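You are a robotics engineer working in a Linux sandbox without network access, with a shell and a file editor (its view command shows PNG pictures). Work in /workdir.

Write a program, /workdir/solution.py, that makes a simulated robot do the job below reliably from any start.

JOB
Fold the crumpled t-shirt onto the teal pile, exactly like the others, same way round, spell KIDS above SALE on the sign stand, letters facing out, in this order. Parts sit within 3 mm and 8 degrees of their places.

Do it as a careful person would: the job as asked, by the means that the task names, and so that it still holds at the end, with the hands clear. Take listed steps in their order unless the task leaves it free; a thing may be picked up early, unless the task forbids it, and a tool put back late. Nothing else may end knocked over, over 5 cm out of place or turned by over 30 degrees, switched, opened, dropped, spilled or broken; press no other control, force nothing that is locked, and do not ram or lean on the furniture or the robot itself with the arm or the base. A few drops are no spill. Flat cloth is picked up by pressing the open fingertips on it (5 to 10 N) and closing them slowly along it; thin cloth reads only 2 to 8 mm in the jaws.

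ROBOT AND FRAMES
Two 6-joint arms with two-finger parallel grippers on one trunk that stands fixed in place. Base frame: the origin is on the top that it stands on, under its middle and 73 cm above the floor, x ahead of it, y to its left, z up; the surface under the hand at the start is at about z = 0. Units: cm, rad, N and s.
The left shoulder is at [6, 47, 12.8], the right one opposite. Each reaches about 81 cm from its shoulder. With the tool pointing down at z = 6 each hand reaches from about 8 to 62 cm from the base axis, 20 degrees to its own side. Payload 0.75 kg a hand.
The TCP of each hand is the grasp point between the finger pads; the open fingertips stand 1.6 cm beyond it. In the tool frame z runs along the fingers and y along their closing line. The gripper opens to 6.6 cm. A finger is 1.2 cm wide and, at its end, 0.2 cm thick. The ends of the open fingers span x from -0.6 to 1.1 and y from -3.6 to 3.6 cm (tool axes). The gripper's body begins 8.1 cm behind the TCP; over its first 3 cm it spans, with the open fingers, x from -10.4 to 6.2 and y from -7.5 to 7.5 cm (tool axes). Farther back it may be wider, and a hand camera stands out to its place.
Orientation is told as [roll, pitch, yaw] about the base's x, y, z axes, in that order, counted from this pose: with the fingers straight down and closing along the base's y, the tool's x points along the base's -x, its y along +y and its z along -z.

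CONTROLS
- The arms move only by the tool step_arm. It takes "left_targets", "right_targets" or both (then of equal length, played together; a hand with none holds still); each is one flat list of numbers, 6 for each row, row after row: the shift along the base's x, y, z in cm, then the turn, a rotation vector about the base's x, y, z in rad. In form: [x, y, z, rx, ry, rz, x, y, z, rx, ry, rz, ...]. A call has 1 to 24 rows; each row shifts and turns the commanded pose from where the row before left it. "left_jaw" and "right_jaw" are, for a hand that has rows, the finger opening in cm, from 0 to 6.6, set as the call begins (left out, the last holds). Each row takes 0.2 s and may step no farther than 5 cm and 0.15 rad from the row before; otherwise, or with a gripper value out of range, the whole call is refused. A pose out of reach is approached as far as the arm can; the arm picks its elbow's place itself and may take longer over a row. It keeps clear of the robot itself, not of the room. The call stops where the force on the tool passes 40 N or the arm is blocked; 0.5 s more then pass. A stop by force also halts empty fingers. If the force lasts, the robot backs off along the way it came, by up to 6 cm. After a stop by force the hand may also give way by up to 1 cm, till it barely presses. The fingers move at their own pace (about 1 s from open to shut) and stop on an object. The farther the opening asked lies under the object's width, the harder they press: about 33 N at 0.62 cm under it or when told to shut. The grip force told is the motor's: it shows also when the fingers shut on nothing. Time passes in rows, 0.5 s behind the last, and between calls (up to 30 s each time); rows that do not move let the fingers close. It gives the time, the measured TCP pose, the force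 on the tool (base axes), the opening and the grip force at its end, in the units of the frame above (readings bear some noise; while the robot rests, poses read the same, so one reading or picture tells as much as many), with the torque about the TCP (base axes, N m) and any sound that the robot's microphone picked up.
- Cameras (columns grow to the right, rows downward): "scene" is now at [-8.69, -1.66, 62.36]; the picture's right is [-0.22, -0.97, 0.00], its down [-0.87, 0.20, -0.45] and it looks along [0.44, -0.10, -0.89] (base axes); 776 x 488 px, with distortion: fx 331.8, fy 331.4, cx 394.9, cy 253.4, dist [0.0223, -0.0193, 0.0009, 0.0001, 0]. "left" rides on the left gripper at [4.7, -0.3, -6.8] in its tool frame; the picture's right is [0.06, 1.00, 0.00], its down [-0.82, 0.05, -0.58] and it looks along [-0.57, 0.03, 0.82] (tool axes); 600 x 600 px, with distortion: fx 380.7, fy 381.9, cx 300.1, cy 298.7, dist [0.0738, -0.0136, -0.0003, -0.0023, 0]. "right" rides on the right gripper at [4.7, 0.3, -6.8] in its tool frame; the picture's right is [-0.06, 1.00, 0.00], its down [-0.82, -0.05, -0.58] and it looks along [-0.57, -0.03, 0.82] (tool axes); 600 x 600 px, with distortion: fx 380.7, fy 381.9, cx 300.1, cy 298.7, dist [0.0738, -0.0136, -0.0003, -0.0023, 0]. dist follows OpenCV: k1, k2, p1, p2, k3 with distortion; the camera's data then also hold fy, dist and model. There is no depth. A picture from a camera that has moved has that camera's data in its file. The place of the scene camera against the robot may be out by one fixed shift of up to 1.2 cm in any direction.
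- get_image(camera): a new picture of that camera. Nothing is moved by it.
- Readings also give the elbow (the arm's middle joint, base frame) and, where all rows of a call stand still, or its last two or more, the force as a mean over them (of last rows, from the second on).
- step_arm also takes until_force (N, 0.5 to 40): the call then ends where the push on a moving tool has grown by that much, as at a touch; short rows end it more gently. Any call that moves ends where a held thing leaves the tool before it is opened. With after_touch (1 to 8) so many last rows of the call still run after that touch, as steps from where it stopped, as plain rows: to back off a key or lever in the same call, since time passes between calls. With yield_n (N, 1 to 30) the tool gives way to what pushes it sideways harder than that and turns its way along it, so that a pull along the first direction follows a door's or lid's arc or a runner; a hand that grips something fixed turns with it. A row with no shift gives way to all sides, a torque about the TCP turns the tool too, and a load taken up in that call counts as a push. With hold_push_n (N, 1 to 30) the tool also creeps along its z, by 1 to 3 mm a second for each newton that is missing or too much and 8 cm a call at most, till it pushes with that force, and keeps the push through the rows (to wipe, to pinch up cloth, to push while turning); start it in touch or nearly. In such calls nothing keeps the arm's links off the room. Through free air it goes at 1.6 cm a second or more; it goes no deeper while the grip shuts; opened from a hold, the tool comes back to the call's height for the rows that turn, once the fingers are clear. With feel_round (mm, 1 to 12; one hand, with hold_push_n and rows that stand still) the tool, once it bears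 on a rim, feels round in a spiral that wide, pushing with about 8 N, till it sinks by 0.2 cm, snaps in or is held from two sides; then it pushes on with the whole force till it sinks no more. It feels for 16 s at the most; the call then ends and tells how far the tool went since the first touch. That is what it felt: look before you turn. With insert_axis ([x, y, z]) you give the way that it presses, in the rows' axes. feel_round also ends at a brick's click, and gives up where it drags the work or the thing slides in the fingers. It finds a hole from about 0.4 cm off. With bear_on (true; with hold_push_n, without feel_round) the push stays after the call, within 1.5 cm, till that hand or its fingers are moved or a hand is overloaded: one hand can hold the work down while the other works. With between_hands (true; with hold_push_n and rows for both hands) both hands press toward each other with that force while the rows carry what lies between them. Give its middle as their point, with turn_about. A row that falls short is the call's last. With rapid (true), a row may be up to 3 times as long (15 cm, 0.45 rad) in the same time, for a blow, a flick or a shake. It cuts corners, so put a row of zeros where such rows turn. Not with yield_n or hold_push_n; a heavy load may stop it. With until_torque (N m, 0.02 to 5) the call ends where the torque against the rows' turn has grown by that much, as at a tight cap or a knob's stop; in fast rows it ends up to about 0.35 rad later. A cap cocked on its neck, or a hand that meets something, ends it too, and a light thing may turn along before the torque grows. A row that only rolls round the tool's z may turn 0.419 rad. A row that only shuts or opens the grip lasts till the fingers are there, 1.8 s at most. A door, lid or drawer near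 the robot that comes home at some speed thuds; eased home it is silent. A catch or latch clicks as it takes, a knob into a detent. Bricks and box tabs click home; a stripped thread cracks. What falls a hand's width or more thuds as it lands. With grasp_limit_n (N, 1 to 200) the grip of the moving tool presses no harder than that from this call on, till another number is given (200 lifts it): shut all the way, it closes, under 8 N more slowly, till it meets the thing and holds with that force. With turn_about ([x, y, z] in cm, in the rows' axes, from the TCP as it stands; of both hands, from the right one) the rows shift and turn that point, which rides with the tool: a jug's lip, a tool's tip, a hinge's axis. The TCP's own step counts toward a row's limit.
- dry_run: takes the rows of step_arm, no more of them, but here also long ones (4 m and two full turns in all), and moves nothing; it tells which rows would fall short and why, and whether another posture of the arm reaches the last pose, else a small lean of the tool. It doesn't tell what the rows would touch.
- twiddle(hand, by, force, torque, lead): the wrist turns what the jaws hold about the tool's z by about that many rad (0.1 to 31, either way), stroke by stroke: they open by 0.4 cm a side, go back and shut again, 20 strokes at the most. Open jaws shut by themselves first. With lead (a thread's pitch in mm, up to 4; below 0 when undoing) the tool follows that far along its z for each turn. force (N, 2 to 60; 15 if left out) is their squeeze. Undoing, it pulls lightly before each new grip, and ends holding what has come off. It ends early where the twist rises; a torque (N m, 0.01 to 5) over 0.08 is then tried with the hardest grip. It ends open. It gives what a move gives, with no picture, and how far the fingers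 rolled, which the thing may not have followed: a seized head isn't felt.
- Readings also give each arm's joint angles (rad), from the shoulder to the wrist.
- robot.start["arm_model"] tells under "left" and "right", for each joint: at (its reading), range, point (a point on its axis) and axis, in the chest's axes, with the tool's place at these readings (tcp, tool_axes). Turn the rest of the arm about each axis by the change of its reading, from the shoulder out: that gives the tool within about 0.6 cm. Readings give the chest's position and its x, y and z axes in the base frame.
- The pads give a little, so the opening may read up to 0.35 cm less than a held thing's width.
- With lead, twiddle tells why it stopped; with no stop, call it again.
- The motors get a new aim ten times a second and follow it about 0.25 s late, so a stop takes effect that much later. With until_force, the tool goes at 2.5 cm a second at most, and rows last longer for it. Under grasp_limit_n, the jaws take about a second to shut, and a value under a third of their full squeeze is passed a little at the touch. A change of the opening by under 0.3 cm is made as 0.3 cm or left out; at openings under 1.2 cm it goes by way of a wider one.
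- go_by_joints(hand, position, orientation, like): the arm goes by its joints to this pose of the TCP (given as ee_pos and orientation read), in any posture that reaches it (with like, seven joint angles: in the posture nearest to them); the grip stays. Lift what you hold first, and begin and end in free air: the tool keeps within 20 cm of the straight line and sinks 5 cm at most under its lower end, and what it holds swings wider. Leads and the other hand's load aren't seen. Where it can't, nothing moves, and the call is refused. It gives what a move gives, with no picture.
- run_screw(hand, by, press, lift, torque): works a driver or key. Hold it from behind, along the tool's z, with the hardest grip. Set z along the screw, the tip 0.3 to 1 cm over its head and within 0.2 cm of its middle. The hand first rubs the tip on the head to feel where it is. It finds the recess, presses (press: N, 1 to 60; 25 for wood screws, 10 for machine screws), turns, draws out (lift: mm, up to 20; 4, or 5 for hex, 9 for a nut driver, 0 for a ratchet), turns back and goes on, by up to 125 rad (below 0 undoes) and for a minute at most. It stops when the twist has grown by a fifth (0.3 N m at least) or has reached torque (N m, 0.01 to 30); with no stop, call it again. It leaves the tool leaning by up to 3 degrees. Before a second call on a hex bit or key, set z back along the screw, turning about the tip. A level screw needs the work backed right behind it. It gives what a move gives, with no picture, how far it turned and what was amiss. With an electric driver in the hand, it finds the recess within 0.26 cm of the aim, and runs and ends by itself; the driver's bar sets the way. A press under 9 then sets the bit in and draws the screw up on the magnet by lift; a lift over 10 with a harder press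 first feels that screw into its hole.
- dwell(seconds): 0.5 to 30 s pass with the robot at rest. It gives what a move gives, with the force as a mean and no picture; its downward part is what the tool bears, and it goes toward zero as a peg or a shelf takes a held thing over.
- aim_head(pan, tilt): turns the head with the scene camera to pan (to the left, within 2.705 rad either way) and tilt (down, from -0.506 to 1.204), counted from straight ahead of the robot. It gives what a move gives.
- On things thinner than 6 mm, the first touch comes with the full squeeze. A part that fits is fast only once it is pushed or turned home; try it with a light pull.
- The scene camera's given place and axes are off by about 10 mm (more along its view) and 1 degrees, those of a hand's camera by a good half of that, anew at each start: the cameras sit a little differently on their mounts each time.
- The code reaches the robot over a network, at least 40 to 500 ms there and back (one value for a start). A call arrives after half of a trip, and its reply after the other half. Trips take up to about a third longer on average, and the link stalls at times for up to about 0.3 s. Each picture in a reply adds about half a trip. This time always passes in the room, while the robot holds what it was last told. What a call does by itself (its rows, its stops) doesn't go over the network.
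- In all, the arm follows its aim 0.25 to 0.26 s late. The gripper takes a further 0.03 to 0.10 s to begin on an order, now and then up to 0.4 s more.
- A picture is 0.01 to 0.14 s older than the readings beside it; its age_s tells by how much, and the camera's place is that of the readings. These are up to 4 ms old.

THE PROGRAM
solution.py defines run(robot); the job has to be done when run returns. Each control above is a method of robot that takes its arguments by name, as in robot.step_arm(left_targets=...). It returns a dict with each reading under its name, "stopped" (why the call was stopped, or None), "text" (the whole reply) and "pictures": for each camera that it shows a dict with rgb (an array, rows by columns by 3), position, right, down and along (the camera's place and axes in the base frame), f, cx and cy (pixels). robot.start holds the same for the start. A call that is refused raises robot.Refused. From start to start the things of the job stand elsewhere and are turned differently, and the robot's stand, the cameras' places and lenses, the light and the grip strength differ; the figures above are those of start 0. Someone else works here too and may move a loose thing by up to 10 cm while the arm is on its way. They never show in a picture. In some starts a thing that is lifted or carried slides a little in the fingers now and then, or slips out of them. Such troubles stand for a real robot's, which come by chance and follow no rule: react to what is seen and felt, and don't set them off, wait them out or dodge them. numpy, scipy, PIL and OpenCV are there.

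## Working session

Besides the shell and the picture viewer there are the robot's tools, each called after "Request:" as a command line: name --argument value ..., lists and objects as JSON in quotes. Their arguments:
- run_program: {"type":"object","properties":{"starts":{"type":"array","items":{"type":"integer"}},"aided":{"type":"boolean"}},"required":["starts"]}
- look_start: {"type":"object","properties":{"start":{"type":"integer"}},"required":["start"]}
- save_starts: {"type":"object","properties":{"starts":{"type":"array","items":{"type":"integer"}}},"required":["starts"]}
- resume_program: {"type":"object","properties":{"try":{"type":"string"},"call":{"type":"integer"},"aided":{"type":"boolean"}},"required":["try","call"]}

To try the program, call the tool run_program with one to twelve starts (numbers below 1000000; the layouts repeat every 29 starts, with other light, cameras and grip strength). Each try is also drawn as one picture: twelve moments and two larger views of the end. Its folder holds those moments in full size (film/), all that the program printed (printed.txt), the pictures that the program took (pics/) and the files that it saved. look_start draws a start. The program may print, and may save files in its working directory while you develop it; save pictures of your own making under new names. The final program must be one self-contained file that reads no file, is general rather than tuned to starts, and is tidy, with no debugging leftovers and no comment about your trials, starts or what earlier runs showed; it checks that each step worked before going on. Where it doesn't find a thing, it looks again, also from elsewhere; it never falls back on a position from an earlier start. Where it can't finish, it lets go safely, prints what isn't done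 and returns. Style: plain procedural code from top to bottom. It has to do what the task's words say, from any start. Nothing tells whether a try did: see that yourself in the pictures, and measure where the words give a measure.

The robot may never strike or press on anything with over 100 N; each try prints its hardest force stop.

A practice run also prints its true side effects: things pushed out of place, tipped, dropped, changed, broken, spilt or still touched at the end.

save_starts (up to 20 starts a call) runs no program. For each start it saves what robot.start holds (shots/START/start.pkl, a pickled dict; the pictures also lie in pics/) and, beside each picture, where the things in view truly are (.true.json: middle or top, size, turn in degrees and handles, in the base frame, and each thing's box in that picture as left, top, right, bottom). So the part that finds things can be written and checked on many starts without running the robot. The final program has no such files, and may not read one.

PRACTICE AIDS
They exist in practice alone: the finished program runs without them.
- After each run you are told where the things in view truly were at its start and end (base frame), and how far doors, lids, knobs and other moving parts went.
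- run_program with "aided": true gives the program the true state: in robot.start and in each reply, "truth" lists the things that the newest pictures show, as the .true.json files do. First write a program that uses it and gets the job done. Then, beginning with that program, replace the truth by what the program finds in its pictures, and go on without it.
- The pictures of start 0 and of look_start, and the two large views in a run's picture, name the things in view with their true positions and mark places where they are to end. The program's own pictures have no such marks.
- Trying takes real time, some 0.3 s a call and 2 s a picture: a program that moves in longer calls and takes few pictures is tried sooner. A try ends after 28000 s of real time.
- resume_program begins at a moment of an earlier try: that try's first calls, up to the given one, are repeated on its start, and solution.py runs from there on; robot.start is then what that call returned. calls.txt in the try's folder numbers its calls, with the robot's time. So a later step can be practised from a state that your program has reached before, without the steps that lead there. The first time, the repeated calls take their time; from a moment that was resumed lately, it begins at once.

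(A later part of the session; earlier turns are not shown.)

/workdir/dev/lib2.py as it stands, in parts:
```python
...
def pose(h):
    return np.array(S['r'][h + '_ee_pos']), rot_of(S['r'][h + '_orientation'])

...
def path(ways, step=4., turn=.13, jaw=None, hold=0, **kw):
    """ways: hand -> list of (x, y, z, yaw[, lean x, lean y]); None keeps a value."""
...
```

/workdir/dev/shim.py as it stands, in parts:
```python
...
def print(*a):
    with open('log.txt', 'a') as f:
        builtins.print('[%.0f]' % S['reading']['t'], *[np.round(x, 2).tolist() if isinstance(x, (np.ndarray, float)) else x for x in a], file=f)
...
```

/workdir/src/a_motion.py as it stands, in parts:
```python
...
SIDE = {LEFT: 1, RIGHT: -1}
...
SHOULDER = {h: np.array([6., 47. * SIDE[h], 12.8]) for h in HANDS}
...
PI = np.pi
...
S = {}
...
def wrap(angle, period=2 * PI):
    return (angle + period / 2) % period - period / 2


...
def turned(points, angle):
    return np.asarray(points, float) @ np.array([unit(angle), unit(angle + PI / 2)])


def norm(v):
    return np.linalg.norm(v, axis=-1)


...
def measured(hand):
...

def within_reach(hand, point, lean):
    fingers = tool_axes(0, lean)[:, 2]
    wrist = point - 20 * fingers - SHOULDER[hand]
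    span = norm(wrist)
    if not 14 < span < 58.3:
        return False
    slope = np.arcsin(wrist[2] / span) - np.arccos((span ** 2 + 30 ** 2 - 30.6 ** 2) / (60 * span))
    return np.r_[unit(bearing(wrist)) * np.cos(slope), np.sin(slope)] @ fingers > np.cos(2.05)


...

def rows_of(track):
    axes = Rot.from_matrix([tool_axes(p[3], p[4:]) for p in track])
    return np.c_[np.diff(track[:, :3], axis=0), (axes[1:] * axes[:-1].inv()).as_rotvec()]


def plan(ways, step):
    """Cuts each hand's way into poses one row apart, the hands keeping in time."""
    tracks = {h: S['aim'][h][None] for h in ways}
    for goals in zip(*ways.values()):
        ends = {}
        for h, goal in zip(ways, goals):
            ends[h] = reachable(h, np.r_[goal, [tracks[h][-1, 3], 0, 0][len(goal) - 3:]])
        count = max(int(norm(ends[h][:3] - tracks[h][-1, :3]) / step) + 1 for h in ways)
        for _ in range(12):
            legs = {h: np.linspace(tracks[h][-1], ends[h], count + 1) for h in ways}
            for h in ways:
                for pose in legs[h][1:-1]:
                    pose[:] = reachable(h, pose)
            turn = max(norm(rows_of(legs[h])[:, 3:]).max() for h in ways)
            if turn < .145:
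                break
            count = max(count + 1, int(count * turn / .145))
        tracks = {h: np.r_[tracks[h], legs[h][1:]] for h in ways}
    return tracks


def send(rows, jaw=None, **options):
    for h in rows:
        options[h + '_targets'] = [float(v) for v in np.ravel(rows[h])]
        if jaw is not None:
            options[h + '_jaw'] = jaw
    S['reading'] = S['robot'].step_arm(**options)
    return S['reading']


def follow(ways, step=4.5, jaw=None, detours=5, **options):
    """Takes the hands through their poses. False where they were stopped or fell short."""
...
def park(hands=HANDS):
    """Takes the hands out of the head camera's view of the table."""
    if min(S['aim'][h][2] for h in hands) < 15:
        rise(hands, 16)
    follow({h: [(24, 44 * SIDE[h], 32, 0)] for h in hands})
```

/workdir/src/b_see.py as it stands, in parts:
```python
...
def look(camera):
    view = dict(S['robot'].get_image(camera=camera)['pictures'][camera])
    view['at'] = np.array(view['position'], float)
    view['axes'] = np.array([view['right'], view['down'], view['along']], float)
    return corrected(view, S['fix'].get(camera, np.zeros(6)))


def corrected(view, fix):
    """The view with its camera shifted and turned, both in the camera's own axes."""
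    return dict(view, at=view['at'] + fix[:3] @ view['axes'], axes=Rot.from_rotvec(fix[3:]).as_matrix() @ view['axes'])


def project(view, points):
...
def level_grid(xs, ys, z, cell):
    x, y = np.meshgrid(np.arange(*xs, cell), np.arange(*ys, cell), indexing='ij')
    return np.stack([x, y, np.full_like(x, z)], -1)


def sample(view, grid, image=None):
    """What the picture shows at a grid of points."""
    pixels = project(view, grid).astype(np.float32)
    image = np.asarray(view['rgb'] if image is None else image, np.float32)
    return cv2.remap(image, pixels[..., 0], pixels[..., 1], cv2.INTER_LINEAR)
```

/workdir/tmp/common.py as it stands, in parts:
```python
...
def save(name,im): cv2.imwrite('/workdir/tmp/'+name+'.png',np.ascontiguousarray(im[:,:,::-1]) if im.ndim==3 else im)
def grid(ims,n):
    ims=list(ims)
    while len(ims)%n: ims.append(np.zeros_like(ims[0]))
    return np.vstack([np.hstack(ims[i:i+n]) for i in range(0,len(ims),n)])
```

```bash
cd /workdir; ls runs | tail -12; cat runs/026_start0/log.txt; grep -h STOP runs/026*/log.txt | head
```

```text
026_start0
026_start1
026_start10
026_start14
026_start2
026_start20
026_start22
026_start24
026_start28
026_start3
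026_start4
026_start6
[7] cal left [51.53, 7.27, 13.63, 0.02, 0.0, -0.6] aim [52.0, 7.0, 14.0] F [-2.2, 1.7, 0.9] w 0.0
[7] cal right [51.8, -13.37, 13.68, -0.01, -0.0, 0.59] aim [52.0, -13.0, 14.0] F [-6.0, -3.2, -0.4] w 0.0
[8] cal left [51.69, 7.12, 6.21, 0.01, 0.01, -0.61] aim [52.0, 7.0, 6.0] F [0.6, 0.7, 2.3] w 0.0
[8] cal right [51.93, -13.34, 6.14, -0.01, 0.01, 0.6] aim [52.0, -13.0, 6.0] F [1.3, 0.6, 1.8] w 0.0
[11] cal left [36.0, 9.02, 15.35, 0.0, -0.01, -0.59] aim [36.0, 9.0, 16.0] F [4.0, -3.8, 0.4] w 0.0
[11] cal right [36.12, -14.98, 15.4, -0.01, -0.0, 0.59] aim [36.0, -15.0, 16.0] F [4.3, 2.7, 0.6] w 0.0
[14] STOP stopped in row 5 (right hand): the arm was blocked (upper arm on something outside); the commanded pose is now the measured one [] [15.78, 9.4, 15.87, 0.02, 0.01, -0.59] [16.35, -15.2, 15.55, -0.03, 0.01, 0.59]
[14] cal left [15.78, 9.4, 15.87, 0.02, 0.01, -0.59] aim [15.78, 9.4, 15.87] F [-1.2, 2.8, -1.5] w 0.0
[14] cal right [16.35, -15.2, 15.55, -0.03, 0.01, 0.59] aim [16.35, -15.2, 15.55] F [-0.3, -1.2, -1.5] w 0.0
[15] cal left [15.18, 8.75, 6.5, -0.0, -0.0, -0.61] aim [15.0, 9.0, 6.0] F [-0.1, -0.7, 0.8] w 0.0
[15] cal right [15.07, -14.92, 6.87, 0.01, -0.0, 0.61] aim [15.0, -15.0, 6.0] F [0.8, 0.2, 2.6] w 0.0
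[17] STOP stopped in row 3 (right hand): the arm was blocked (upper arm on something outside); the commanded pose is now the measured one [] [15.0, 8.65, 14.91, 0.0, -0.02, -0.59] [14.93, -14.78, 14.73, -0.09, -0.01, 0.61]
[24] before left [37.92, 25.61, 9.23, -0.3, -0.01, -0.0] aim [38.17, 25.32, 9.5] F [-2.8, 1.5, 0.2] w 4.4
[24] before right [39.65, -30.26, 8.03, 1.63, -0.03, -0.01] aim [39.9, -30.4, 8.0] F [-3.0, -2.0, -1.9] w 4.4
[25] after1 left [38.21, 25.27, 9.46, -0.3, -0.01, -0.01] aim [38.17, 25.32, 9.5] F [-3.0, 2.4, -0.8] w 4.4
[25] after1 right [39.91, -30.38, 8.08, 1.63, -0.03, -0.01] aim [39.9, -30.4, 8.0] F [-3.0, -1.5, -0.7] w 4.4
[25] after2 left [38.21, 25.27, 9.46, -0.3, -0.01, -0.01] aim [38.17, 25.32, 9.5] F [-3.0, 2.4, -0.8] w 4.4
[25] after2 right [39.91, -30.38, 8.08, 1.63, -0.03, -0.01] aim [39.9, -30.4, 8.0] F [-3.0, -1.5, -0.7] w 4.4
[28] before left [29.14, 27.95, 9.34, -0.3, -0.01, 0.0] aim [28.99, 28.13, 9.5] F [2.4, -2.4, -0.9] w 4.4
[28] before right [40.13, -40.61, 7.54, 1.42, -0.04, 0.0] aim [39.9, -40.8, 8.0] F [4.9, -0.1, -1.0] w 4.4
[28] after1 left [29.0, 28.05, 9.46, -0.3, -0.01, -0.0] aim [28.99, 28.13, 9.5] F [3.6, -3.0, -0.6] w 4.4
[28] after1 right [39.95, -40.7, 7.95, 1.42, -0.03, 0.0] aim [39.9, -40.8, 8.0] F [3.4, 1.0, -1.7] w 4.4
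[29] after2 left [28.99, 28.06, 9.46, -0.3, -0.01, -0.0] aim [28.99, 28.13, 9.5] F [3.2, -2.4, -1.3] w 4.4
[29] after2 right [39.9, -40.81, 8.12, 1.42, -0.03, 0.0] aim [39.9, -40.8, 8.0] F [4.3, 0.6, -0.6] w 4.4
[34] before left [36.42, 31.67, 8.2, -0.3, -0.01, -0.01] aim [36.75, 31.61, 8.0] F [-2.5, 1.3, 0.9] w 4.4
[34] before right [26.99, -39.97, 8.79, -0.45, -0.0, 0.01] aim [27.0, -39.8, 8.0] F [2.9, 1.1, 0.1] w 4.4
[35] after1 left [36.71, 31.56, 8.05, -0.3, -0.01, -0.01] aim [36.75, 31.61, 8.0] F [-3.1, 1.5, -0.4] w 4.4
[35] after1 right [26.98, -39.86, 8.29, -0.45, 0.01, 0.01] aim [27.0, -39.8, 8.0] F [-0.1, 0.4, 1.5] w 4.4
[36] after2 left [36.8, 31.68, 8.0, -0.3, -0.01, -0.01] aim [36.75, 31.61, 8.0] F [-3.7, 1.5, -0.7] w 4.4
[36] after2 right [27.02, -39.76, 7.97, -0.45, 0.01, 0.01] aim [27.0, -39.8, 8.0] F [-0.4, -0.6, 2.3] w 4.4
[40] before left [31.11, 33.54, 7.83, -0.3, -0.01, -0.0] aim [30.63, 33.48, 8.0] F [3.0, -1.4, -0.1] w 4.4
[40] before right [32.71, -30.66, 7.5, 1.41, -0.03, -0.0] aim [33.1, -30.4, 8.0] F [-2.6, -1.9, 0.5] w 4.4
[41] after1 left [30.72, 33.42, 8.1, -0.3, -0.01, -0.01] aim [30.63, 33.48, 8.0] F [3.3, -1.2, -1.7] w 4.4
[41] after1 right [33.23, -30.33, 8.02, 1.41, -0.02, -0.0] aim [33.1, -30.4, 8.0] F [-3.5, -2.8, -0.2] w 4.4
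[42] after2 left [30.48, 33.53, 7.95, -0.3, -0.01, -0.0] aim [30.63, 33.48, 8.0] F [3.4, -1.7, 0.6] w 4.4
[42] after2 right [33.25, -30.32, 8.03, 1.41, -0.02, -0.0] aim [33.1, -30.4, 8.0] F [-1.7, -1.3, -0.1] w 4.4
[14] STOP stopped in row 5 (right hand): the arm was blocked (upper arm on something outside); the commanded pose is now the measured one [] [15.78, 9.4, 15.87, 0.02, 0.01, -0.59] [16.35, -15.2, 15.55, -0.03, 0.01, 0.59]
[17] STOP stopped in row 3 (right hand): the arm was blocked (upper arm on something outside); the commanded pose is now the measured one [] [15.0, 8.65, 14.91, 0.0, -0.02, -0.59] [14.93, -14.78, 14.73, -0.09, -0.01, 0.61]
[18] STOP stopped in row 3 (right hand): the arm was blocked (upper arm on something outside); the commanded pose is now the measured one [] [14.81, 9.32, 15.63, 0.01, 0.01, -0.59] [14.86, -15.34, 15.1, -0.01, 0.01, 0.58]
```

```bash
cd /workdir; grep -l STOP runs/026*/log.txt; cat > tmp/t.py <<'EOF'
from common import *
import sys; sys.path.insert(0,'/workdir')
for s in (0,10,14,22,1):
    D=pickle.load(open(f'/workdir/runs/026_start{s}/data.pkl','rb'))
    print(s,[ (d['r']['right_elbow'],d['r']['left_elbow']) for d in D[:4]])
D=pickle.load(open(f'/workdir/runs/026_start0/data.pkl','rb'))
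E=pickle.load(open(f'/workdir/runs/026_start4/data.pkl','rb'))
save('m',grid([d['pic']['rgb'] for d in D[:4]]+[E[0]['pic']['rgb'],E[3]['pic']['rgb']],2))
EOF
cd tmp; python t.py
```

```text
runs/026_start0/log.txt
runs/026_start22/log.txt
0 [([-3.59, -48.5, 41.78], [-3.6, 48.41, 41.78]), ([26.51, -37.01, 33.1], [27.0, 33.81, 30.71]), ([13.0, -42.21, 42.21], [14.8, 39.18, 41.0]), ([6.1, -46.7, 43.42], [7.91, 41.41, 42.81])]
10 [([-3.48, -48.61, 41.81], [-3.52, 48.38, 41.8]), ([26.5, -36.91, 33.1], [27.1, 33.9, 30.68]), ([13.1, -42.11, 42.2], [14.61, 39.3, 41.11]), ([6.1, -46.68, 43.41], [7.6, 42.2, 43.0])]
14 [([-3.51, -48.61, 41.8], [-3.51, 48.38, 41.81]), ([26.41, -37.0, 33.27], [27.1, 33.89, 30.7]), ([13.0, -42.3, 42.2], [14.81, 39.12, 41.0]), ([6.09, -46.68, 43.4], [7.62, 42.2, 43.0])]
22 [([-3.48, -48.6, 41.78], [-3.49, 48.39, 41.79]), ([26.59, -36.92, 33.09], [27.09, 33.89, 30.7]), ([12.92, -42.19, 42.2], [14.7, 39.2, 41.1]), ([6.1, -46.8, 43.39], [7.6, 42.09, 42.91])]
1 [([-3.48, -48.6, 41.8], [-3.61, 48.5, 41.8]), ([26.61, -36.9, 33.02], [27.01, 34.0, 30.81]), ([12.7, -42.41, 42.31], [14.62, 39.31, 41.11]), ([6.11, -46.7, 43.41], [7.61, 42.09, 42.99])]
```

View /workdir/tmp/m.png

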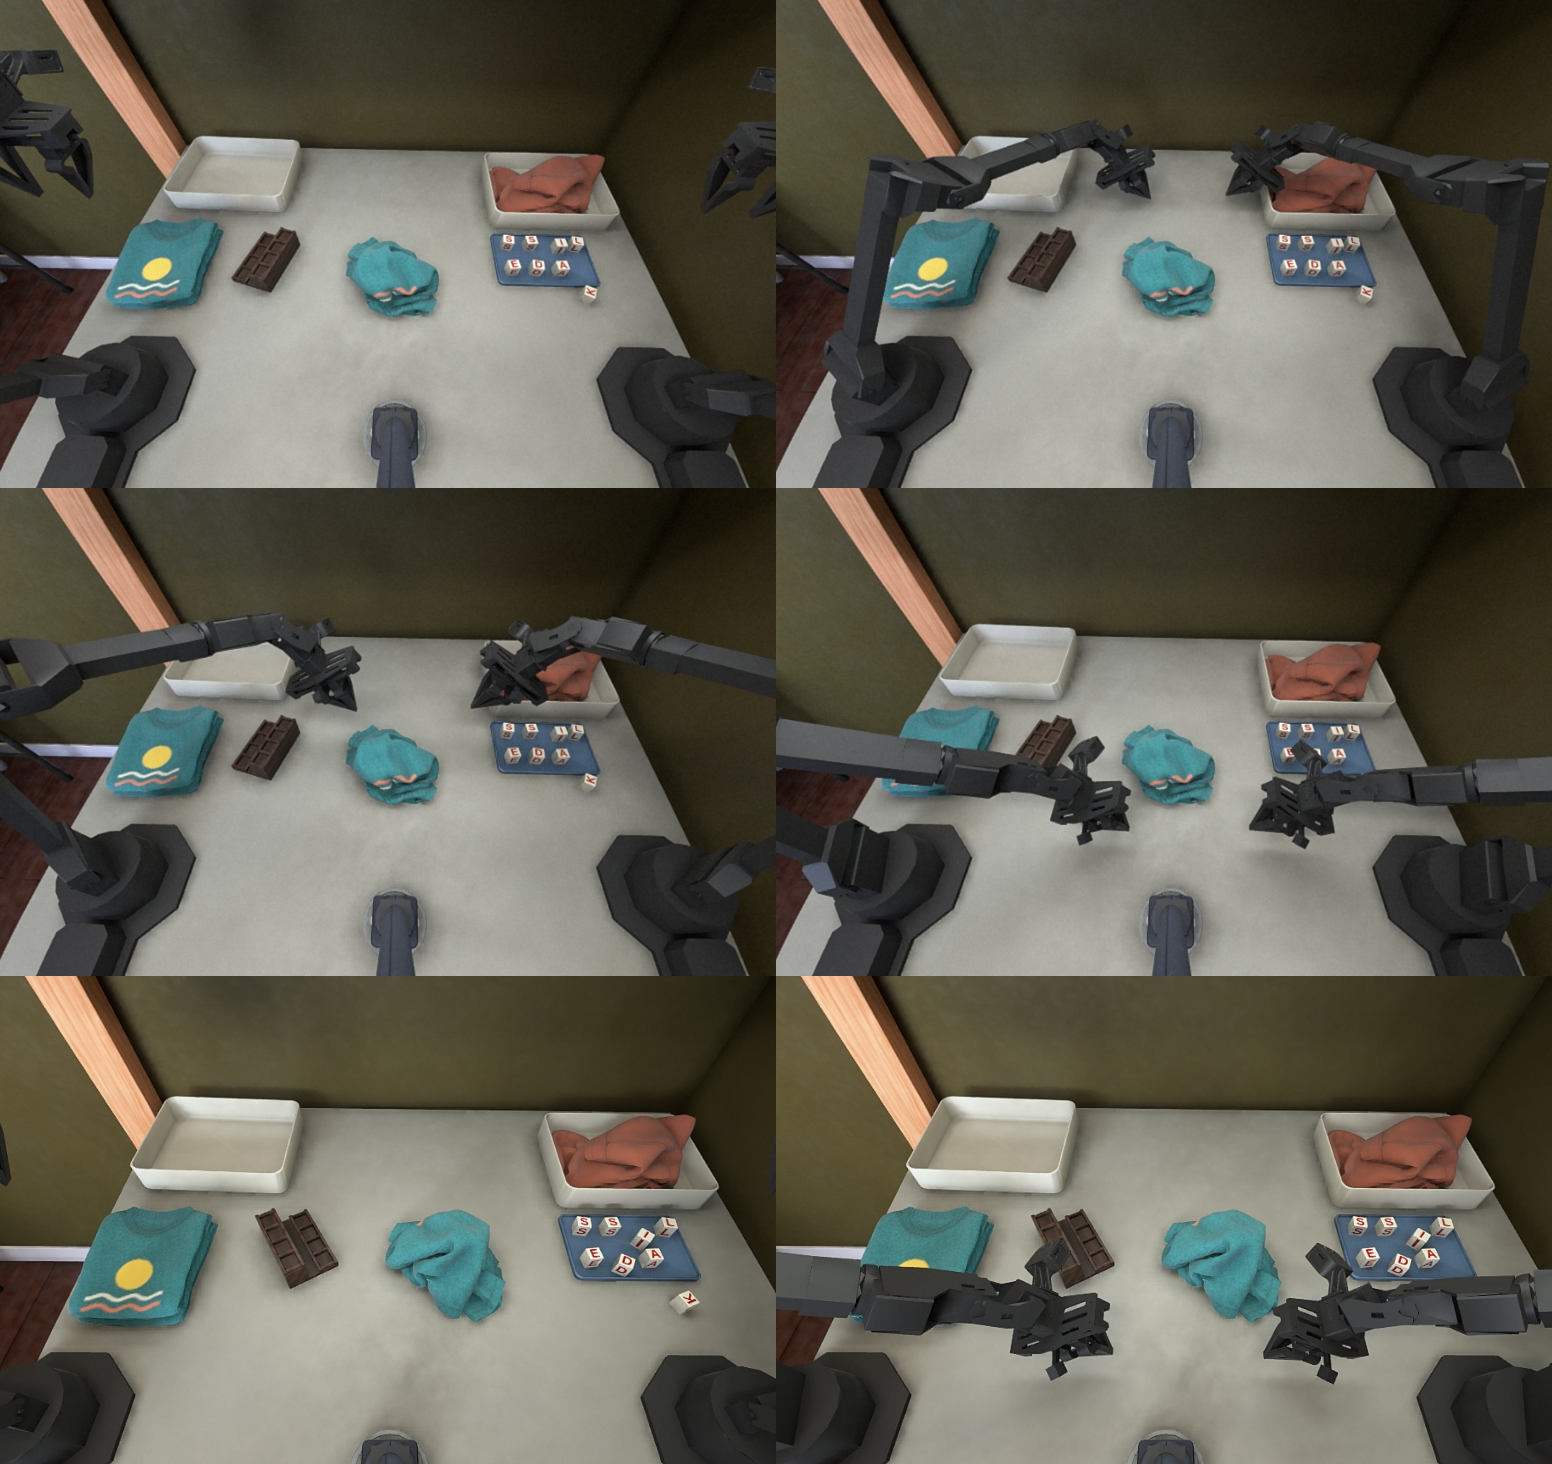

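```bash
cd /workdir; cat > tmp/t.py <<'EOF'
from common import *
d=pickle.load(open('/workdir/shots/3/start.pkl','rb'))
for j in d['arm_model']['right']['joints'] if 'joints' in d['arm_model']['right'] else d['arm_model']['right'].items(): print(j)
g=np.arange(-2.2,2.2,.025); LX,LY=np.meshgrid(g,g,indexing='ij'); A=np.hypot(LX,LY)
F=np.stack([LX*np.sinc(A/np.pi),LY*np.sinc(A/np.pi),-np.cos(A)],-1)
def feas(p):
    w=np.array(p)-20*F-[6,-47,12.8]; sp=np.linalg.norm(w,axis=-1); az=np.arctan2(w[...,1],w[...,0])
    el=np.arcsin(w[...,2]/sp)+np.arccos(np.clip((sp**2+30.6**2-900)/(61.2*sp),-1,1))
    E=30.6*np.stack([np.cos(el)*np.cos(az),np.cos(el)*np.sin(az),np.sin(el)],-1)
    fore=(w-E)/30
    ok=(sp>14)&(sp<58.3)&((fore*F).sum(-1)>np.cos(2.05))&(w[...,0]>1.8+.235*abs(w[...,1]))
    im=np.zeros(A.shape+(3,),np.uint8); im[ok]=(120,0,0); im[ok&(E[...,1]>-2)]=(0,200,0)
    im[abs(A-1.57)<.015]=255; im[88,:]=90; im[:,88]=90
    im=np.ascontiguousarray(im[::-1,::-1]); cv2.putText(im,str(p),(2,12),0,.4,(255,255,0)); return im
save('m',grid([feas((x,y,z)) for y,z in ((-17,45),(-17,30),(-17,15),(-26,36),(-26,6)) for x in (9,12,15,18,22,26,32,40)],8))
EOF
cd tmp; python t.py
```

```text
('at', [0.64891, -0.11362, 0.0, 1.44705, -0.00017, 1.82212, 0.64525])
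('range', [[-3.05433, 3.05433], [-1.81514, 1.22173], [0.0, 0.0], [0.03491, 3.10669], [-3.05433, 3.05433], [-1.8326, 2.19911], [-3.05433, 3.05433]])
('point', [[6.0, -47.0, -4.8], [6.0, -47.0, 0.0], [6.0, -47.0, 0.0], [8.01, -45.48, 30.49], [23.49, -33.73, 35.19], [31.24, -27.86, 37.54], [31.12, -27.95, 27.06]])
('axis', [[0.0, 0.0, 1.0], [-0.6043, 0.7968, 0.0], [0.0, 0.0, 0.0], [-0.6043, 0.7968, 0.0], [0.7745, 0.5874, 0.235], [-0.6042, 0.7968, -0.0002], [-0.0111, -0.0086, -0.9999]])
('slides', [False, False, False, False, False, False, False])
('tcp', [31.03, -28.03, 17.56])
('tool_axes', [[-0.9999, -0.0027, 0.0103], [-0.0028, 1.0, -0.0086], [-0.0103, -0.0086, -0.9999]])
```

View /workdir/tmp/m.png

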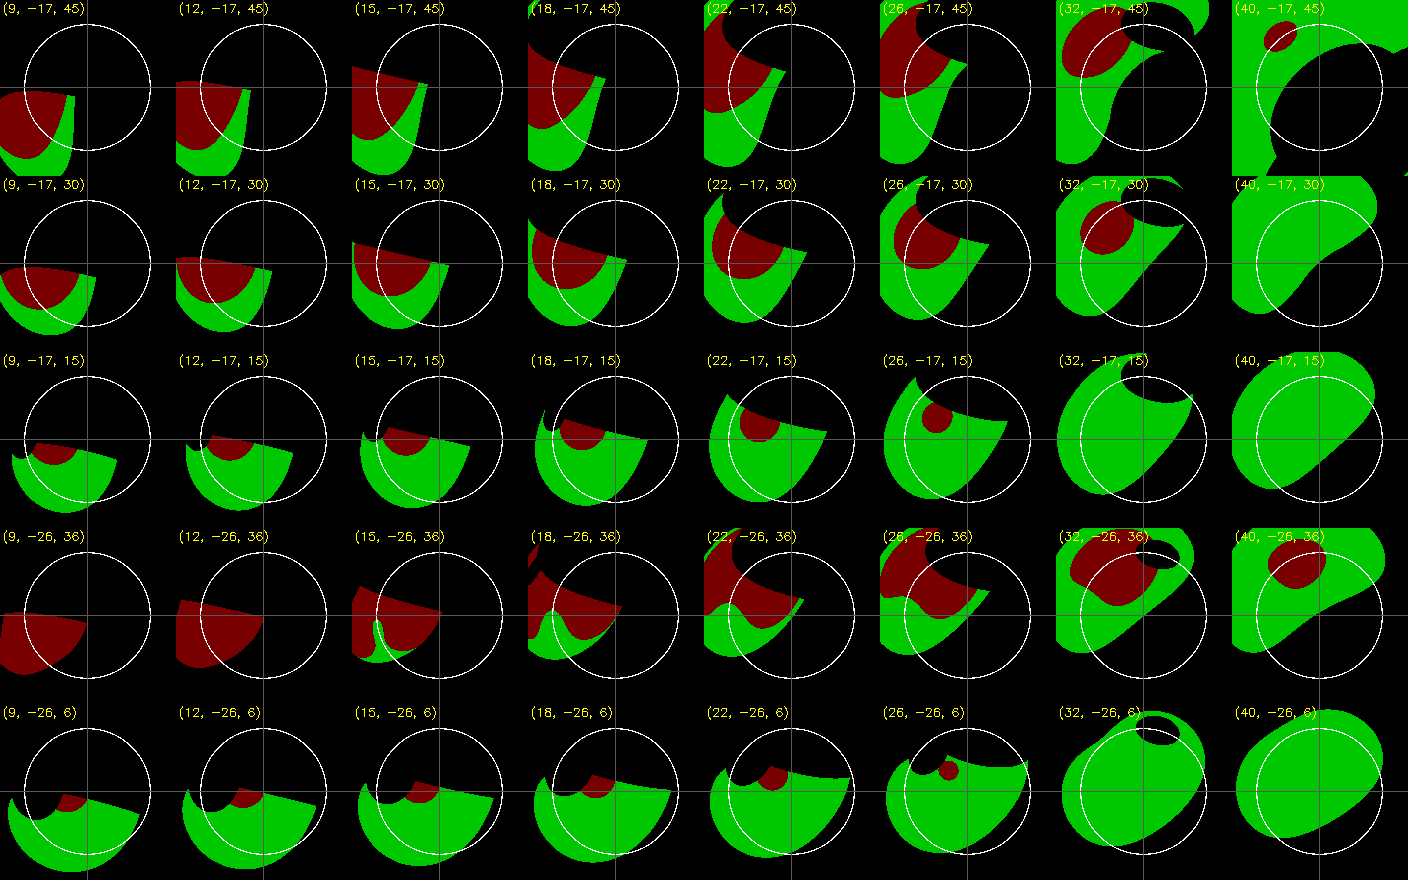

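```bash
cd /workdir; python - <<'EOF'
import re
s=open('src/a_motion.py').read()
a=s.index('def within_reach'); b=s.index('def rows_of')
s=s[:a]+'''def pointing(lean):
    angle = norm(lean)[..., None]
    return np.concatenate([lean * np.sinc(angle / PI), -np.cos(angle)], -1)


def within_reach(hand, point, leans):
    """Which leans the arm can take at a point, clear of the trunk and with its elbow kept in."""
    fingers = pointing(leans)
    wrist = point - 20 * fingers - SHOULDER[hand]
    span, way = norm(wrist), np.arctan2(wrist[:, 1], wrist[:, 0])
    slope = np.arcsin(wrist[:, 2] / span) + np.arccos(np.minimum((span ** 2 + 30.6 ** 2 - 30 ** 2) / (61.2 * span), 1))
    elbow = 30.6 * np.c_[np.cos(slope) * np.cos(way), np.cos(slope) * np.sin(way), np.sin(slope)]
    forearm = (wrist - elbow) / 30
    under = np.cross(np.c_[-np.sin(way), np.cos(way), 0 * way], forearm)
    return ((span > 14) & (span < 58.5) & (wrist[:, 0] > 1.8 + .235 * abs(wrist[:, 1])) & (elbow[:, 1] > -2)
            & ((forearm * fingers).sum(1) > np.cos(2.11)) & ((under * fingers).sum(1) > .1))


def reachable(hand, pose):
    """The pose with the nearest lean that the arm can take."""
    if within_reach(hand, pose[:3], pose[None, 4:])[0]:
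        return pose
    lean = pose[4:]
    for span in (2.2, .2, .03):
        leans = lean + np.mgrid[-1:1:61j, -1:1:61j].reshape(2, -1).T * span
        leans = leans[within_reach(hand, pose[:3], leans)]
        if len(leans):
            lean = leans[norm(leans - pose[4:]).argmin()]
    return np.r_[pose[:4], lean]


'''+s[b:]
a=s.index('def plan'); b=s.index('def send')
s=s[:a]+'''def plan(ways, step):
    """Cuts each hand's way into poses one row apart, the hands keeping in time."""
    tracks = {h: S['aim'][h][None] for h in ways}
    for goals in zip(*ways.values()):
        legs = {}
        for h, goal in zip(ways, goals):
            start = tracks[h][-1]
            end = reachable(h, np.r_[goal, [start[3], 0, 0][len(goal) - 3:]].astype(float))
            legs[h] = np.linspace(start, end, 2 + int(max(norm(end[:3] - start[:3]) / 4, norm(end[3:] - start[3:]) / .3)))
        marks = np.linspace(0, 1, max(len(leg) for leg in legs.values()))
        for h, leg in legs.items():
            legs[h] = np.array([reachable(h, p) if 0 < m < 1 else p for m, p in zip(marks, np.linspace(leg[0], leg[-1], len(marks)))])
        effort = [np.maximum(norm(d[:, :3]) / step, (abs(d[:, 3]) ** 2 + norm(d[:, 4:]) ** 2) ** .5 / .135)
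                  for d in (np.diff(leg, axis=0) for leg in legs.values())]
        clock = np.r_[0, np.cumsum(np.max(effort, 0) + 1e-6)]
        for count in range(int(np.ceil(clock[-1] - .001)) or 1, 400):
            ticks = np.linspace(0, clock[-1], count + 1)
            cut = {h: np.array([np.interp(ticks, clock, column) for column in leg.T]).T for h, leg in legs.items()}
            if all(norm(rows_of(c)[:, 3:]).max() < .149 for c in cut.values()):
                break
        tracks = {h: np.r_[tracks[h], cut[h][1:]] for h in ways}
    return tracks


'''+s[b:]
open('src/a_motion.py','w').write(s)
EOF
cat >> src/b_see.py <<'EOF'


def tinted(view, grid=None):
    """Red, green and blue as shares of the table's own, in the picture or at a grid of points."""
    rgb = np.asarray(view['rgb'], np.float32) if grid is None else sample(view, grid)
    return np.moveaxis(rgb / S['table'], -1, 0)


def blobs(mask, least=1):
    """The connected parts of a mask, the largest first."""
    count, labels, stats, _ = cv2.connectedComponentsWithStats(mask.astype(np.uint8))
    return [labels == i for i in 1 + np.argsort(-stats[1:, 4]) if stats[i, 4] >= least]


def fingertip_pixel(view, empty, pose):
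    """Where the tip of a shut hand shows, found against a picture without the hand."""
    tip = pose[:3] + 1.6 * pointing(pose[4:])
    guess = project(view, tip)
    ahead = guess - project(view, pose[:3])
    green, before = tinted(view)[1], tinted(empty)[1]
    spots = np.argwhere(cv2.blur(1. * ((green < .62 * before) & (green < .5)), (2, 2)) > .7)[:, ::-1] - .5
    spots = spots[norm(spots - guess) < 28]
    if len(spots) < 20:
        return None
    reach = spots @ ahead / norm(ahead)
    pixel = spots[reach > reach.max() - 1.2].mean(0) + 1.5 * ahead / norm(ahead)
    return (tip, pixel) if norm(pixel - guess) < 22 else None


def head_fix(view, marks):
    def misses(fix):
        seen = project(corrected(view, fix), [tip for tip, _ in marks]) - [pixel for _, pixel in marks]
        return np.r_[seen.ravel() / 2, fix / [.9, .9, 1.3, .015, .015, .015]]
    return least_squares(misses, np.zeros(6), loss='soft_l1', f_scale=1.5).x
EOF
cat > tmp/dev.py <<'EOF'
import sys,glob,json,pickle
from common import save,grid,loadpic
for f in sorted(glob.glob('/workdir/src/[a-y]_*.py')): exec(open(f).read())
S.update(aim={},fix={})
def V(p):
    v=dict(p); v['at']=np.array(v['position'],float); v['axes']=np.array([v['right'],v['down'],v['along']],float); return v
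def data(s,run='026'): return pickle.load(open(f'/workdir/runs/{run}_start{s}/data.pkl','rb'))
def flip(im): return np.ascontiguousarray(np.clip(im,0,255).astype(np.uint8)[::-1,::-1])
STARTS=[0,1,2,3,4,6,10,14,20,22,24,28]
np.set_printoptions(precision=2,suppress=True,linewidth=200)
EOF
cat > tmp/t.py <<'EOF'
from dev import *
ims=[]
def feats(v,T):
    g=level_grid((15,50),(25,65),4.2,.2); r,gr,b=tinted(v,g)
    sun=blobs((b<.75*gr)&(gr>1)&(r>1))[0]; p=[t for t in T if t['name']=='folded teal t-shirt' and t['centre'][2]>2][0]
    e1=turned(g[sun][:,:2].mean(0)-p['centre'][:2],-np.radians(p['yaw']+90))
    g=level_grid((15,50),(-60,-15),1.,.2); r,gr,b=tinted(v,g)
    m=blobs((b>1.19*gr)&(r<.85*gr))[0]; c=cv2.minAreaRect(g[m][:,:2].astype(np.float32))[0]; t=[t for t in T if t['name']=='letter tray'][0]
    return np.r_[e1,np.array(c)-t['centre'][:2]]
A=[];B=[]
for s in STARTS:
    D=data(s); e=V(D[0]['pic']); S['table']=np.median(sample(e,level_grid((10,60),(-20,20),0,1)).reshape(-1,3),0)
    marks=[]
    for d in D[1:3]:
        S['reading']=d['r']; v=V(d['pic'])
        for h in HANDS:
            m=fingertip_pixel(v,e,measured(h))
            if m: marks.append(m)
    fix=head_fix(e,marks)
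    a,b=feats(e,D[0]['truth']),feats(corrected(e,fix),D[0]['truth']); A.append(a);B.append(b)
    print(s,len(marks),fix[:3],np.degrees(fix[3:]),'res',(project(corrected(e,fix),[m[0] for m in marks])-[m[1] for m in marks]).ravel().round(0),a,b)
print(np.mean(A,0),np.std(A,0),np.mean(B,0),np.std(B,0))
EOF
cd tmp; python t.py
```

```text
0 4 [-0.09  0.01  0.34] [ 0.18  0.52 -0.26] res [-1. -1. -1.  1.  1. -1.  0.  0.] [-1.95 -0.02 -0.14 -0.55] [-1.89  0.82 -0.56  0.61]
1 4 [-0.61 -0.61  1.18] [-0.27  0.96  0.13] res [ 0.  0. -1.  1.  1. -0. -1. -1.] [-4.45 -1.11 -1.7  -2.  ] [-3.38  0.67 -0.4   0.4 ]
2 4 [-0.27 -0.37 -0.11] [-0.3   0.25  0.5 ] res [-1.  1.  1. -1.  0.  0. -0. -1.] [-3.57 -1.05 -0.9   0.  ] [-3.2  -0.21  0.3   0.3 ]
3 4 [-0.09 -0.07 -0.33] [-0.14  0.79 -1.68] res [-1. -2. -0.  2.  1. -2.  1.  2.] [-2.6  -2.31  1.2  -0.4 ] [-0.74  0.09  0.13  1.16]
4 4 [-0.03 -1.04 -0.33] [-0.54 -0.58  0.78] res [ 0.  2.  1. -1. -1.  0. -0. -2.] [-5.49  0.6  -2.4   1.9 ] [-4.21  0.17  0.3  -0.3 ]
6 4 [-0.19 -0.54 -0.03] [-0.43  0.1  -0.05] res [-0.  0.  1. -0. -0. -1. -0. -0.] [-4.63 -0.54 -0.5  -0.3 ] [-3.31  0.13  0.8  -0.4 ]
10 4 [-0.06 -0.91  0.57] [-0.69  0.35  0.43] res [-1.  1. -1. -0.  1. -0. -0. -1.] [-5.15 -1.99 -2.3  -0.5 ] [-3.55 -1.14  0.2  -0.2 ]
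14 4 [ 0.19 -0.46  1.26] [-0.28 -0.1   0.54] res [ 0.  1. -1. -1.  1.  0. -1. -1.] [-4.88 -0.23 -0.6  -0.4 ] [-4.42 -1.43  0.8  -0.6 ]
20 4 [0.8  0.12 0.56] [ 0.47 -0.04 -0.98] res [-1. -1. -2.  2.  2. -2.  1.  1.] [-2.39  1.19  1.    1.  ] [-2.17  0.18 -0.59  0.91]
22 4 [0.83 0.32 0.3 ] [ 0.53 -1.32  1.13] res [ 0.  2. -0. -1.  0.  1.  0. -2.] [-2.23  3.74  0.59  2.34] [-4.52 -0.88  0.02 -0.4 ]
24 3 [-0.31 -1.57  0.38] [-1.58  0.61  0.12] res [ 0.  1. -1. -1.  1. -1.] [-8.27 -0.93 -5.27 -0.4 ] [-4.2   0.73 -0.9  -0.2 ]
28 4 [-0.29 -0.87 -1.13] [-1.    0.51 -0.27] res [-1. -1.  0.  1. -1. -1.  1.  0.] [-4.93 -2.16 -1.5   0.  ] [-2.5   0.49  1.   -0.1 ]
[-4.21 -0.4  -1.04  0.06] [1.72 1.62 1.71 1.12] [-3.17 -0.03  0.09  0.1 ] [1.11 0.71 0.58 0.54]
```

```bash
cd /workdir; cat >> src/b_see.py <<'EOF'


def calibrate_head():
    """Sets the head camera right by where it sees the fingertips."""
    S['robot'].aim_head(pan=0, tilt=.95)
    park()
    empty = look('scene')
    S['table'] = np.median(sample(empty, level_grid((10, 60), (-20, 20), 0, 1)), (0, 1))
    marks = []
    for x, y, z, back, inward in ((12, 20, 17, .8, .2), (36, 12, 17, 0, .6), (52, 9, 7, 0, .6)):
        for height in sorted({17, z}, reverse=True):
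            follow({h: [(x, y * SIDE[h], height, 0, -back, -inward * SIDE[h])] for h in HANDS}, jaw=0)
        view = look('scene')
        marks += filter(None, [fingertip_pixel(view, empty, measured(h)) for h in HANDS])
    park()
    if len(marks) < 3:
        raise RuntimeError('the head camera does not see the hands')
    S['fix']['scene'] = head_fix(empty, marks)


# ---------------------------------------------------------------- the stand and the pile

def box(xs, ys, zs):
    return np.array([(x, y, z) for x in xs for y in ys for z in zs], float)


# The stand faces its own -y; the pile has its collars toward its own +x.
STAND = [box((-6.8, 6.8), (-4.6, 4.6), (0, .8)), box((-6.8, 6.8), (-4.6, -1), (0, 1.45)), box((-6.8, 6.8), (1, 4.6), (0, 5.3))]
PILE = [box((-11.2, 9.9), (-9.2, 9.2), (0, 4))]
PILE_TOP = 4.2


def placed(points, place):
    points = np.asarray(points, float)
    return np.concatenate([turned(points[..., :2], place[2]) + place[:2], points[..., 2:]], -1)


def fit_outline(view, mask, solid, guess):
    """The place (x, y, turn) at which a solid's outline covers a mask best, and how well it does."""
    rows, columns = np.nonzero(mask)
    corner = np.array([columns.min(), rows.min()]) - 30
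    patch = np.pad(mask, 30)[rows.min():rows.max() + 61, columns.min():columns.max() + 61]

    def misfit(place):
        cover = np.zeros(patch.shape, np.uint8)
        for part in solid:
            pixels = (project(view, placed(part, place)) - .5 - corner) * 16
            cv2.fillConvexPoly(cover, cv2.convexHull(pixels.astype(np.int32)), 255, cv2.LINE_AA, 4)
        cover = cover / 255
        return 1 - cover[patch].sum() / (patch.sum() + cover[~patch].sum())

    simplex = np.array(guess) + np.r_[np.zeros((1, 3)), np.diag([1.2, 1.2, .2])]
    best = minimize(misfit, guess, method='Nelder-Mead', options=dict(initial_simplex=simplex, xatol=.02, fatol=.001))
    return best.x, 1 - best.fun


def table_blobs(view, mask, areas):
    """The parts of a mask that lie over the table and have a fitting size, each with its middle."""
    grid = level_grid((2, 58), (-30, 66), 2.5, .5)
    mask = binary_fill_holes(cv2.morphologyEx(mask.astype(np.uint8), cv2.MORPH_CLOSE, np.ones((3, 3), np.uint8)))
    for blob in blobs(cv2.morphologyEx(mask.astype(np.uint8), cv2.MORPH_OPEN, np.ones((3, 3), np.uint8)), 400):
        cells = grid[sample(view, grid, blob) > .5]
        if areas[0] < len(cells) / 4 < areas[1]:
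            yield blob, cells.mean(0)[:2]


def teal(red, green, blue):
    return (red < .8 * green) & (blue < 1.19 * green) & (blue > .93 * green) & (green > .15)


def see_stand(view):
    red, green, _ = tinted(view)
    fits = [fit_outline(view, blob, STAND, (*middle, turn))
            for blob, middle in table_blobs(view, (green < .68) & (red > 1.05 * green), (90, 240))
            for turn in np.arange(8) * PI / 4]
    place, match = max(fits, key=lambda fit: fit[1], default=(None, 0))
    return place if match > .8 else None


def see_pile(view):
    fits = [fit_outline(view, blob, PILE, (*middle, 0)) for blob, middle in table_blobs(view, teal(*tinted(view)), (380, 750))]
    place, match = max(fits, key=lambda fit: fit[1], default=(None, 0))
    return place if match > .86 else None


def find(see, name):
    """Looks for a thing with the head, if need be with the head turned and the hands away."""
    for pan in (0, 0, .25, -.25):
        if pan:
            S['robot'].aim_head(pan=pan, tilt=.95)
        thing = see(look('scene'))
        if pan:
            S['robot'].aim_head(pan=0, tilt=.95)
        if thing is not None:
            return thing
        park()
    raise RuntimeError('cannot find ' + name)
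EOF
cat > tmp/t.py <<'EOF'
from dev import *
import time
E=[]
_f=fit_outline; Q=[]
def fit_outline(*a):
    r=_f(*a); Q.append(r); return r
for s in STARTS:
    D=data(s); e=V(D[0]['pic']); S['table']=np.median(sample(e,level_grid((10,60),(-20,20),0,1)).reshape(-1,3),0)
    marks=[]
    for d in D[1:3]:
        S['reading']=d['r']; v=V(d['pic'])
        marks+=filter(None,[fingertip_pixel(v,e,measured(h)) for h in HANDS])
    v=corrected(e,head_fix(e,marks)); T=D[0]['truth']
    t=[t for t in T if t['name']=='sign stand'][0]; p=[t for t in T if t['name']=='folded teal t-shirt' and t['centre'][2]>2][0]
    Q.clear(); t0=time.time(); a=see_stand(v); t1=time.time()-t0; qa=max(q[1] for q in Q); qo=max(q[1] for q in Q if abs(wrap(q[0][2]-a[2]))>.5); Q.clear(); b=see_pile(v)
    ea=np.r_[a[:2]-t['centre'][:2],np.degrees(wrap(a[2]-np.radians(t['yaw'])))]; eb=np.r_[b[:2]-p['centre'][:2],np.degrees(wrap(b[2]-np.radians(p['yaw']+90)))]
    print(s,ea,'%.2f %.2f %.1fs'%(qa,qo,t1),eb,np.round([q[1] for q in Q],2)); E.append(np.r_[ea,eb])
print(np.mean(E,0),np.std(E,0))
EOF
cd tmp; python t.py
```

```text
Traceback (most recent call last):
  File "/workdir/tmp/t.py", line 15, in <module>
    Q.clear(); t0=time.time(); a=see_stand(v); t1=time.time()-t0; qa=max(q[1] for q in Q); qo=max(q[1] for q in Q if abs(wrap(q[0][2]-a[2]))>.5); Q.clear(); b=see_pile(v)
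                                                                     ~~~^^^^^^^^^^^^^^^^^
ValueError: max() iterable argument is empty
```

```bash
cd /workdir/tmp; cat > t2.py <<'EOF'
from dev import *
ims=[]
for s in STARTS:
    D=data(s); e=V(D[0]['pic']); S['table']=np.median(sample(e,level_grid((10,60),(-20,20),0,1)).reshape(-1,3),0)
    r,g,b=tinted(e); im=e['rgb'].copy(); im[(g<.68)&(r>1.05*g)]=(255,0,255); im[teal(r,g,b)]=(0,255,0)
    ims.append(im[120:400,:500])
save('m',grid(ims,3))
EOF
python t2.py
```

```text
(no output)
```

View /workdir/tmp/m.png

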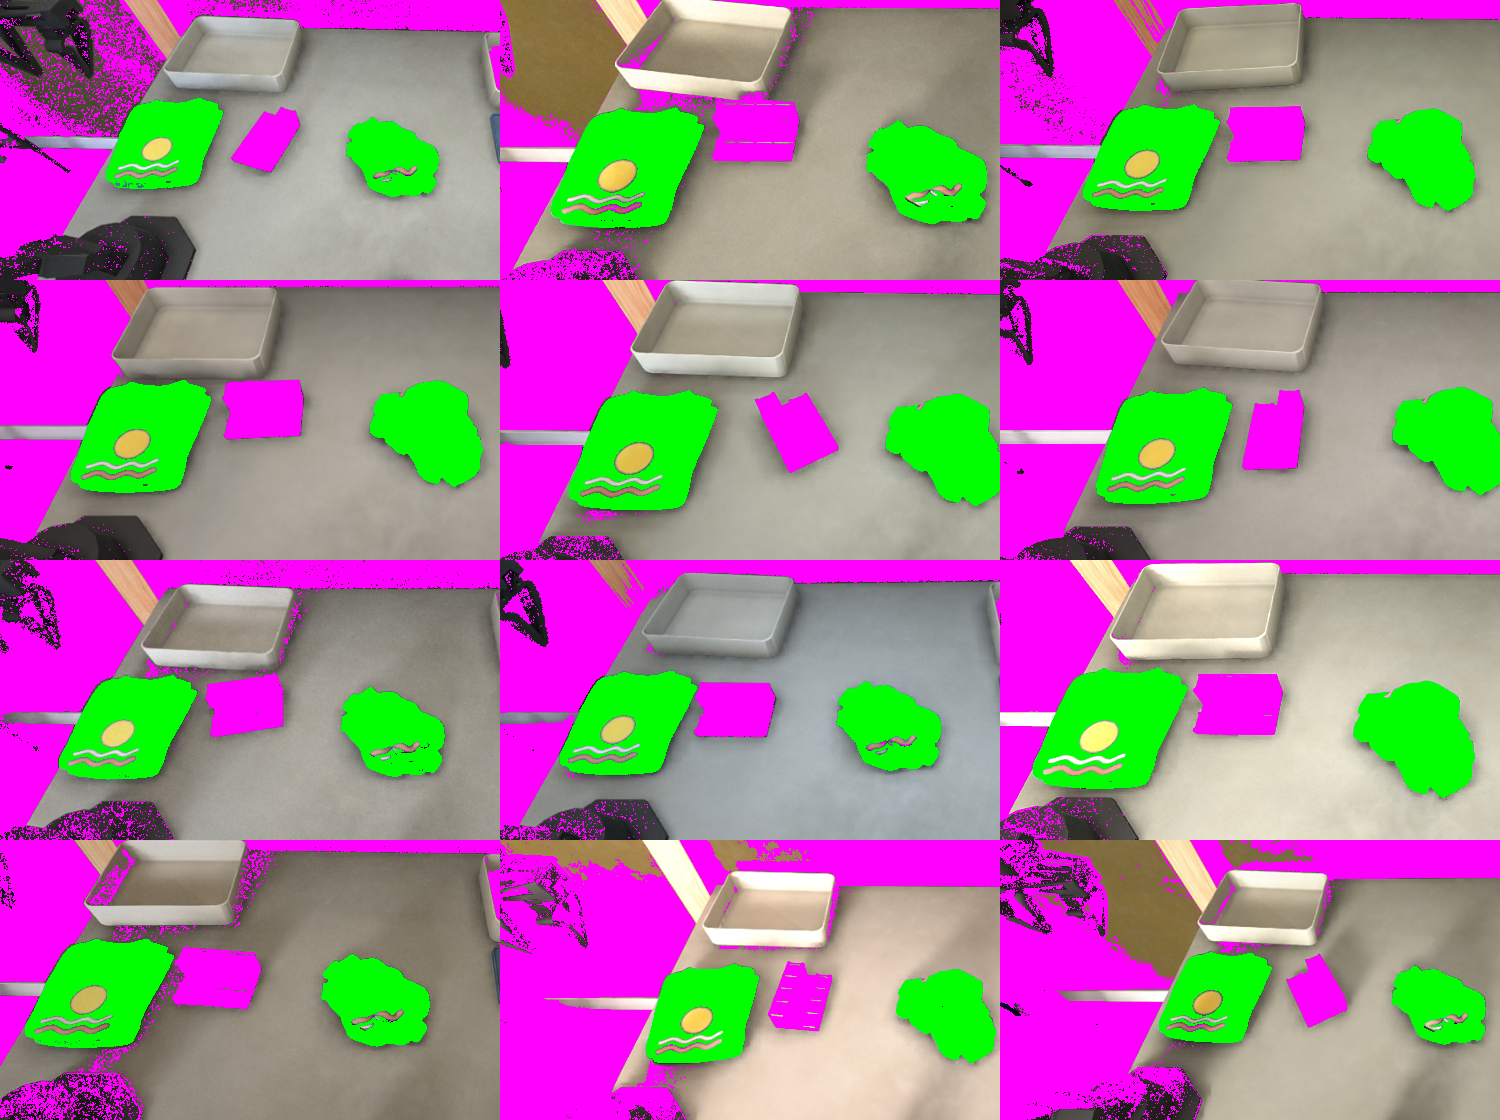

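```bash
cd /workdir; python - <<'EOF'
s=open('src/b_see.py').read()
s=s.replace("""    mask = binary_fill_holes(cv2.morphologyEx(mask.astype(np.uint8), cv2.MORPH_CLOSE, np.ones((3, 3), np.uint8)))
    for blob in blobs(cv2.morphologyEx(mask.astype(np.uint8), cv2.MORPH_OPEN, np.ones((3, 3), np.uint8)), 400):
""","""    for blob in map(binary_fill_holes, blobs(cv2.medianBlur(mask.astype(np.uint8), 5), 400)):
""")
s=s.replace("(green < .68) & (red > 1.05 * green), (90, 240)","(green < .58) & (red > 1.1 * green), (90, 240)")
open('src/b_see.py','w').write(s)
EOF
cd tmp; python t.py
```

```text
Traceback (most recent call last):
  File "/workdir/tmp/t.py", line 15, in <module>
    Q.clear(); t0=time.time(); a=see_stand(v); t1=time.time()-t0; qa=max(q[1] for q in Q); qo=max(q[1] for q in Q if abs(wrap(q[0][2]-a[2]))>.5); Q.clear(); b=see_pile(v)
                                                                     ~~~^^^^^^^^^^^^^^^^^
ValueError: max() iterable argument is empty
```

```bash
cd /workdir/tmp; sed -i 's/^for s in STARTS:/import dev; dev.fit_outline=fit_outline\nfor s in STARTS:/' t.py; python t.py
```

```text
0 [ 1.65  0.65 -2.35] 0.91 0.70 0.1s [ 2.09  1.41 -3.15] [0.9]
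1 [ 0.57  0.6  -0.2 ] 0.95 0.73 0.2s [ 0.61  0.75 -2.35] [0.89]
2 [ 0.95  0.05 -1.58] 0.92 0.74 0.2s [ 0.95  0.15 -4.02] [0.88]
3 [ 2.75 -0.04 -2.05] 0.92 0.74 0.4s [ 3.29  0.49 -2.65] [0.9]
4 [ 0.17  0.2  -0.89] 0.94 0.79 0.3s [-0.19  0.41 -0.94] [0.9]
6 [0.92 0.13 1.01] 0.89 0.73 0.2s [ 0.66  0.14 -0.7 ] [0.9]Traceback (most recent call last):
  File "/workdir/tmp/t.py", line 17, in <module>
    ea=np.r_[a[:2]-t['centre'][:2],np.degrees(wrap(a[2]-np.radians(t['yaw'])))]; eb=np.r_[b[:2]-p['centre'][:2],np.degrees(wrap(b[2]-np.radians(p['yaw']+90)))]
                                                                                          ~^^^^
TypeError: 'NoneType' object is not subscriptable
```

```bash
cd /workdir/tmp; cat > t2.py <<'EOF'
from dev import *
D=data(3)
L=[d for d in D if d['cam']=='left']; R=[d for d in D if d['cam']=='right']
ims=[L[1],L[2],L[4],R[0],R[1],R[2]]
save('m',grid([(255*(d['pic']['rgb'][:480]/255.)**.7).astype(np.uint8) for d in ims],3))
EOF
python t2.py
```

```text
(no output)
```

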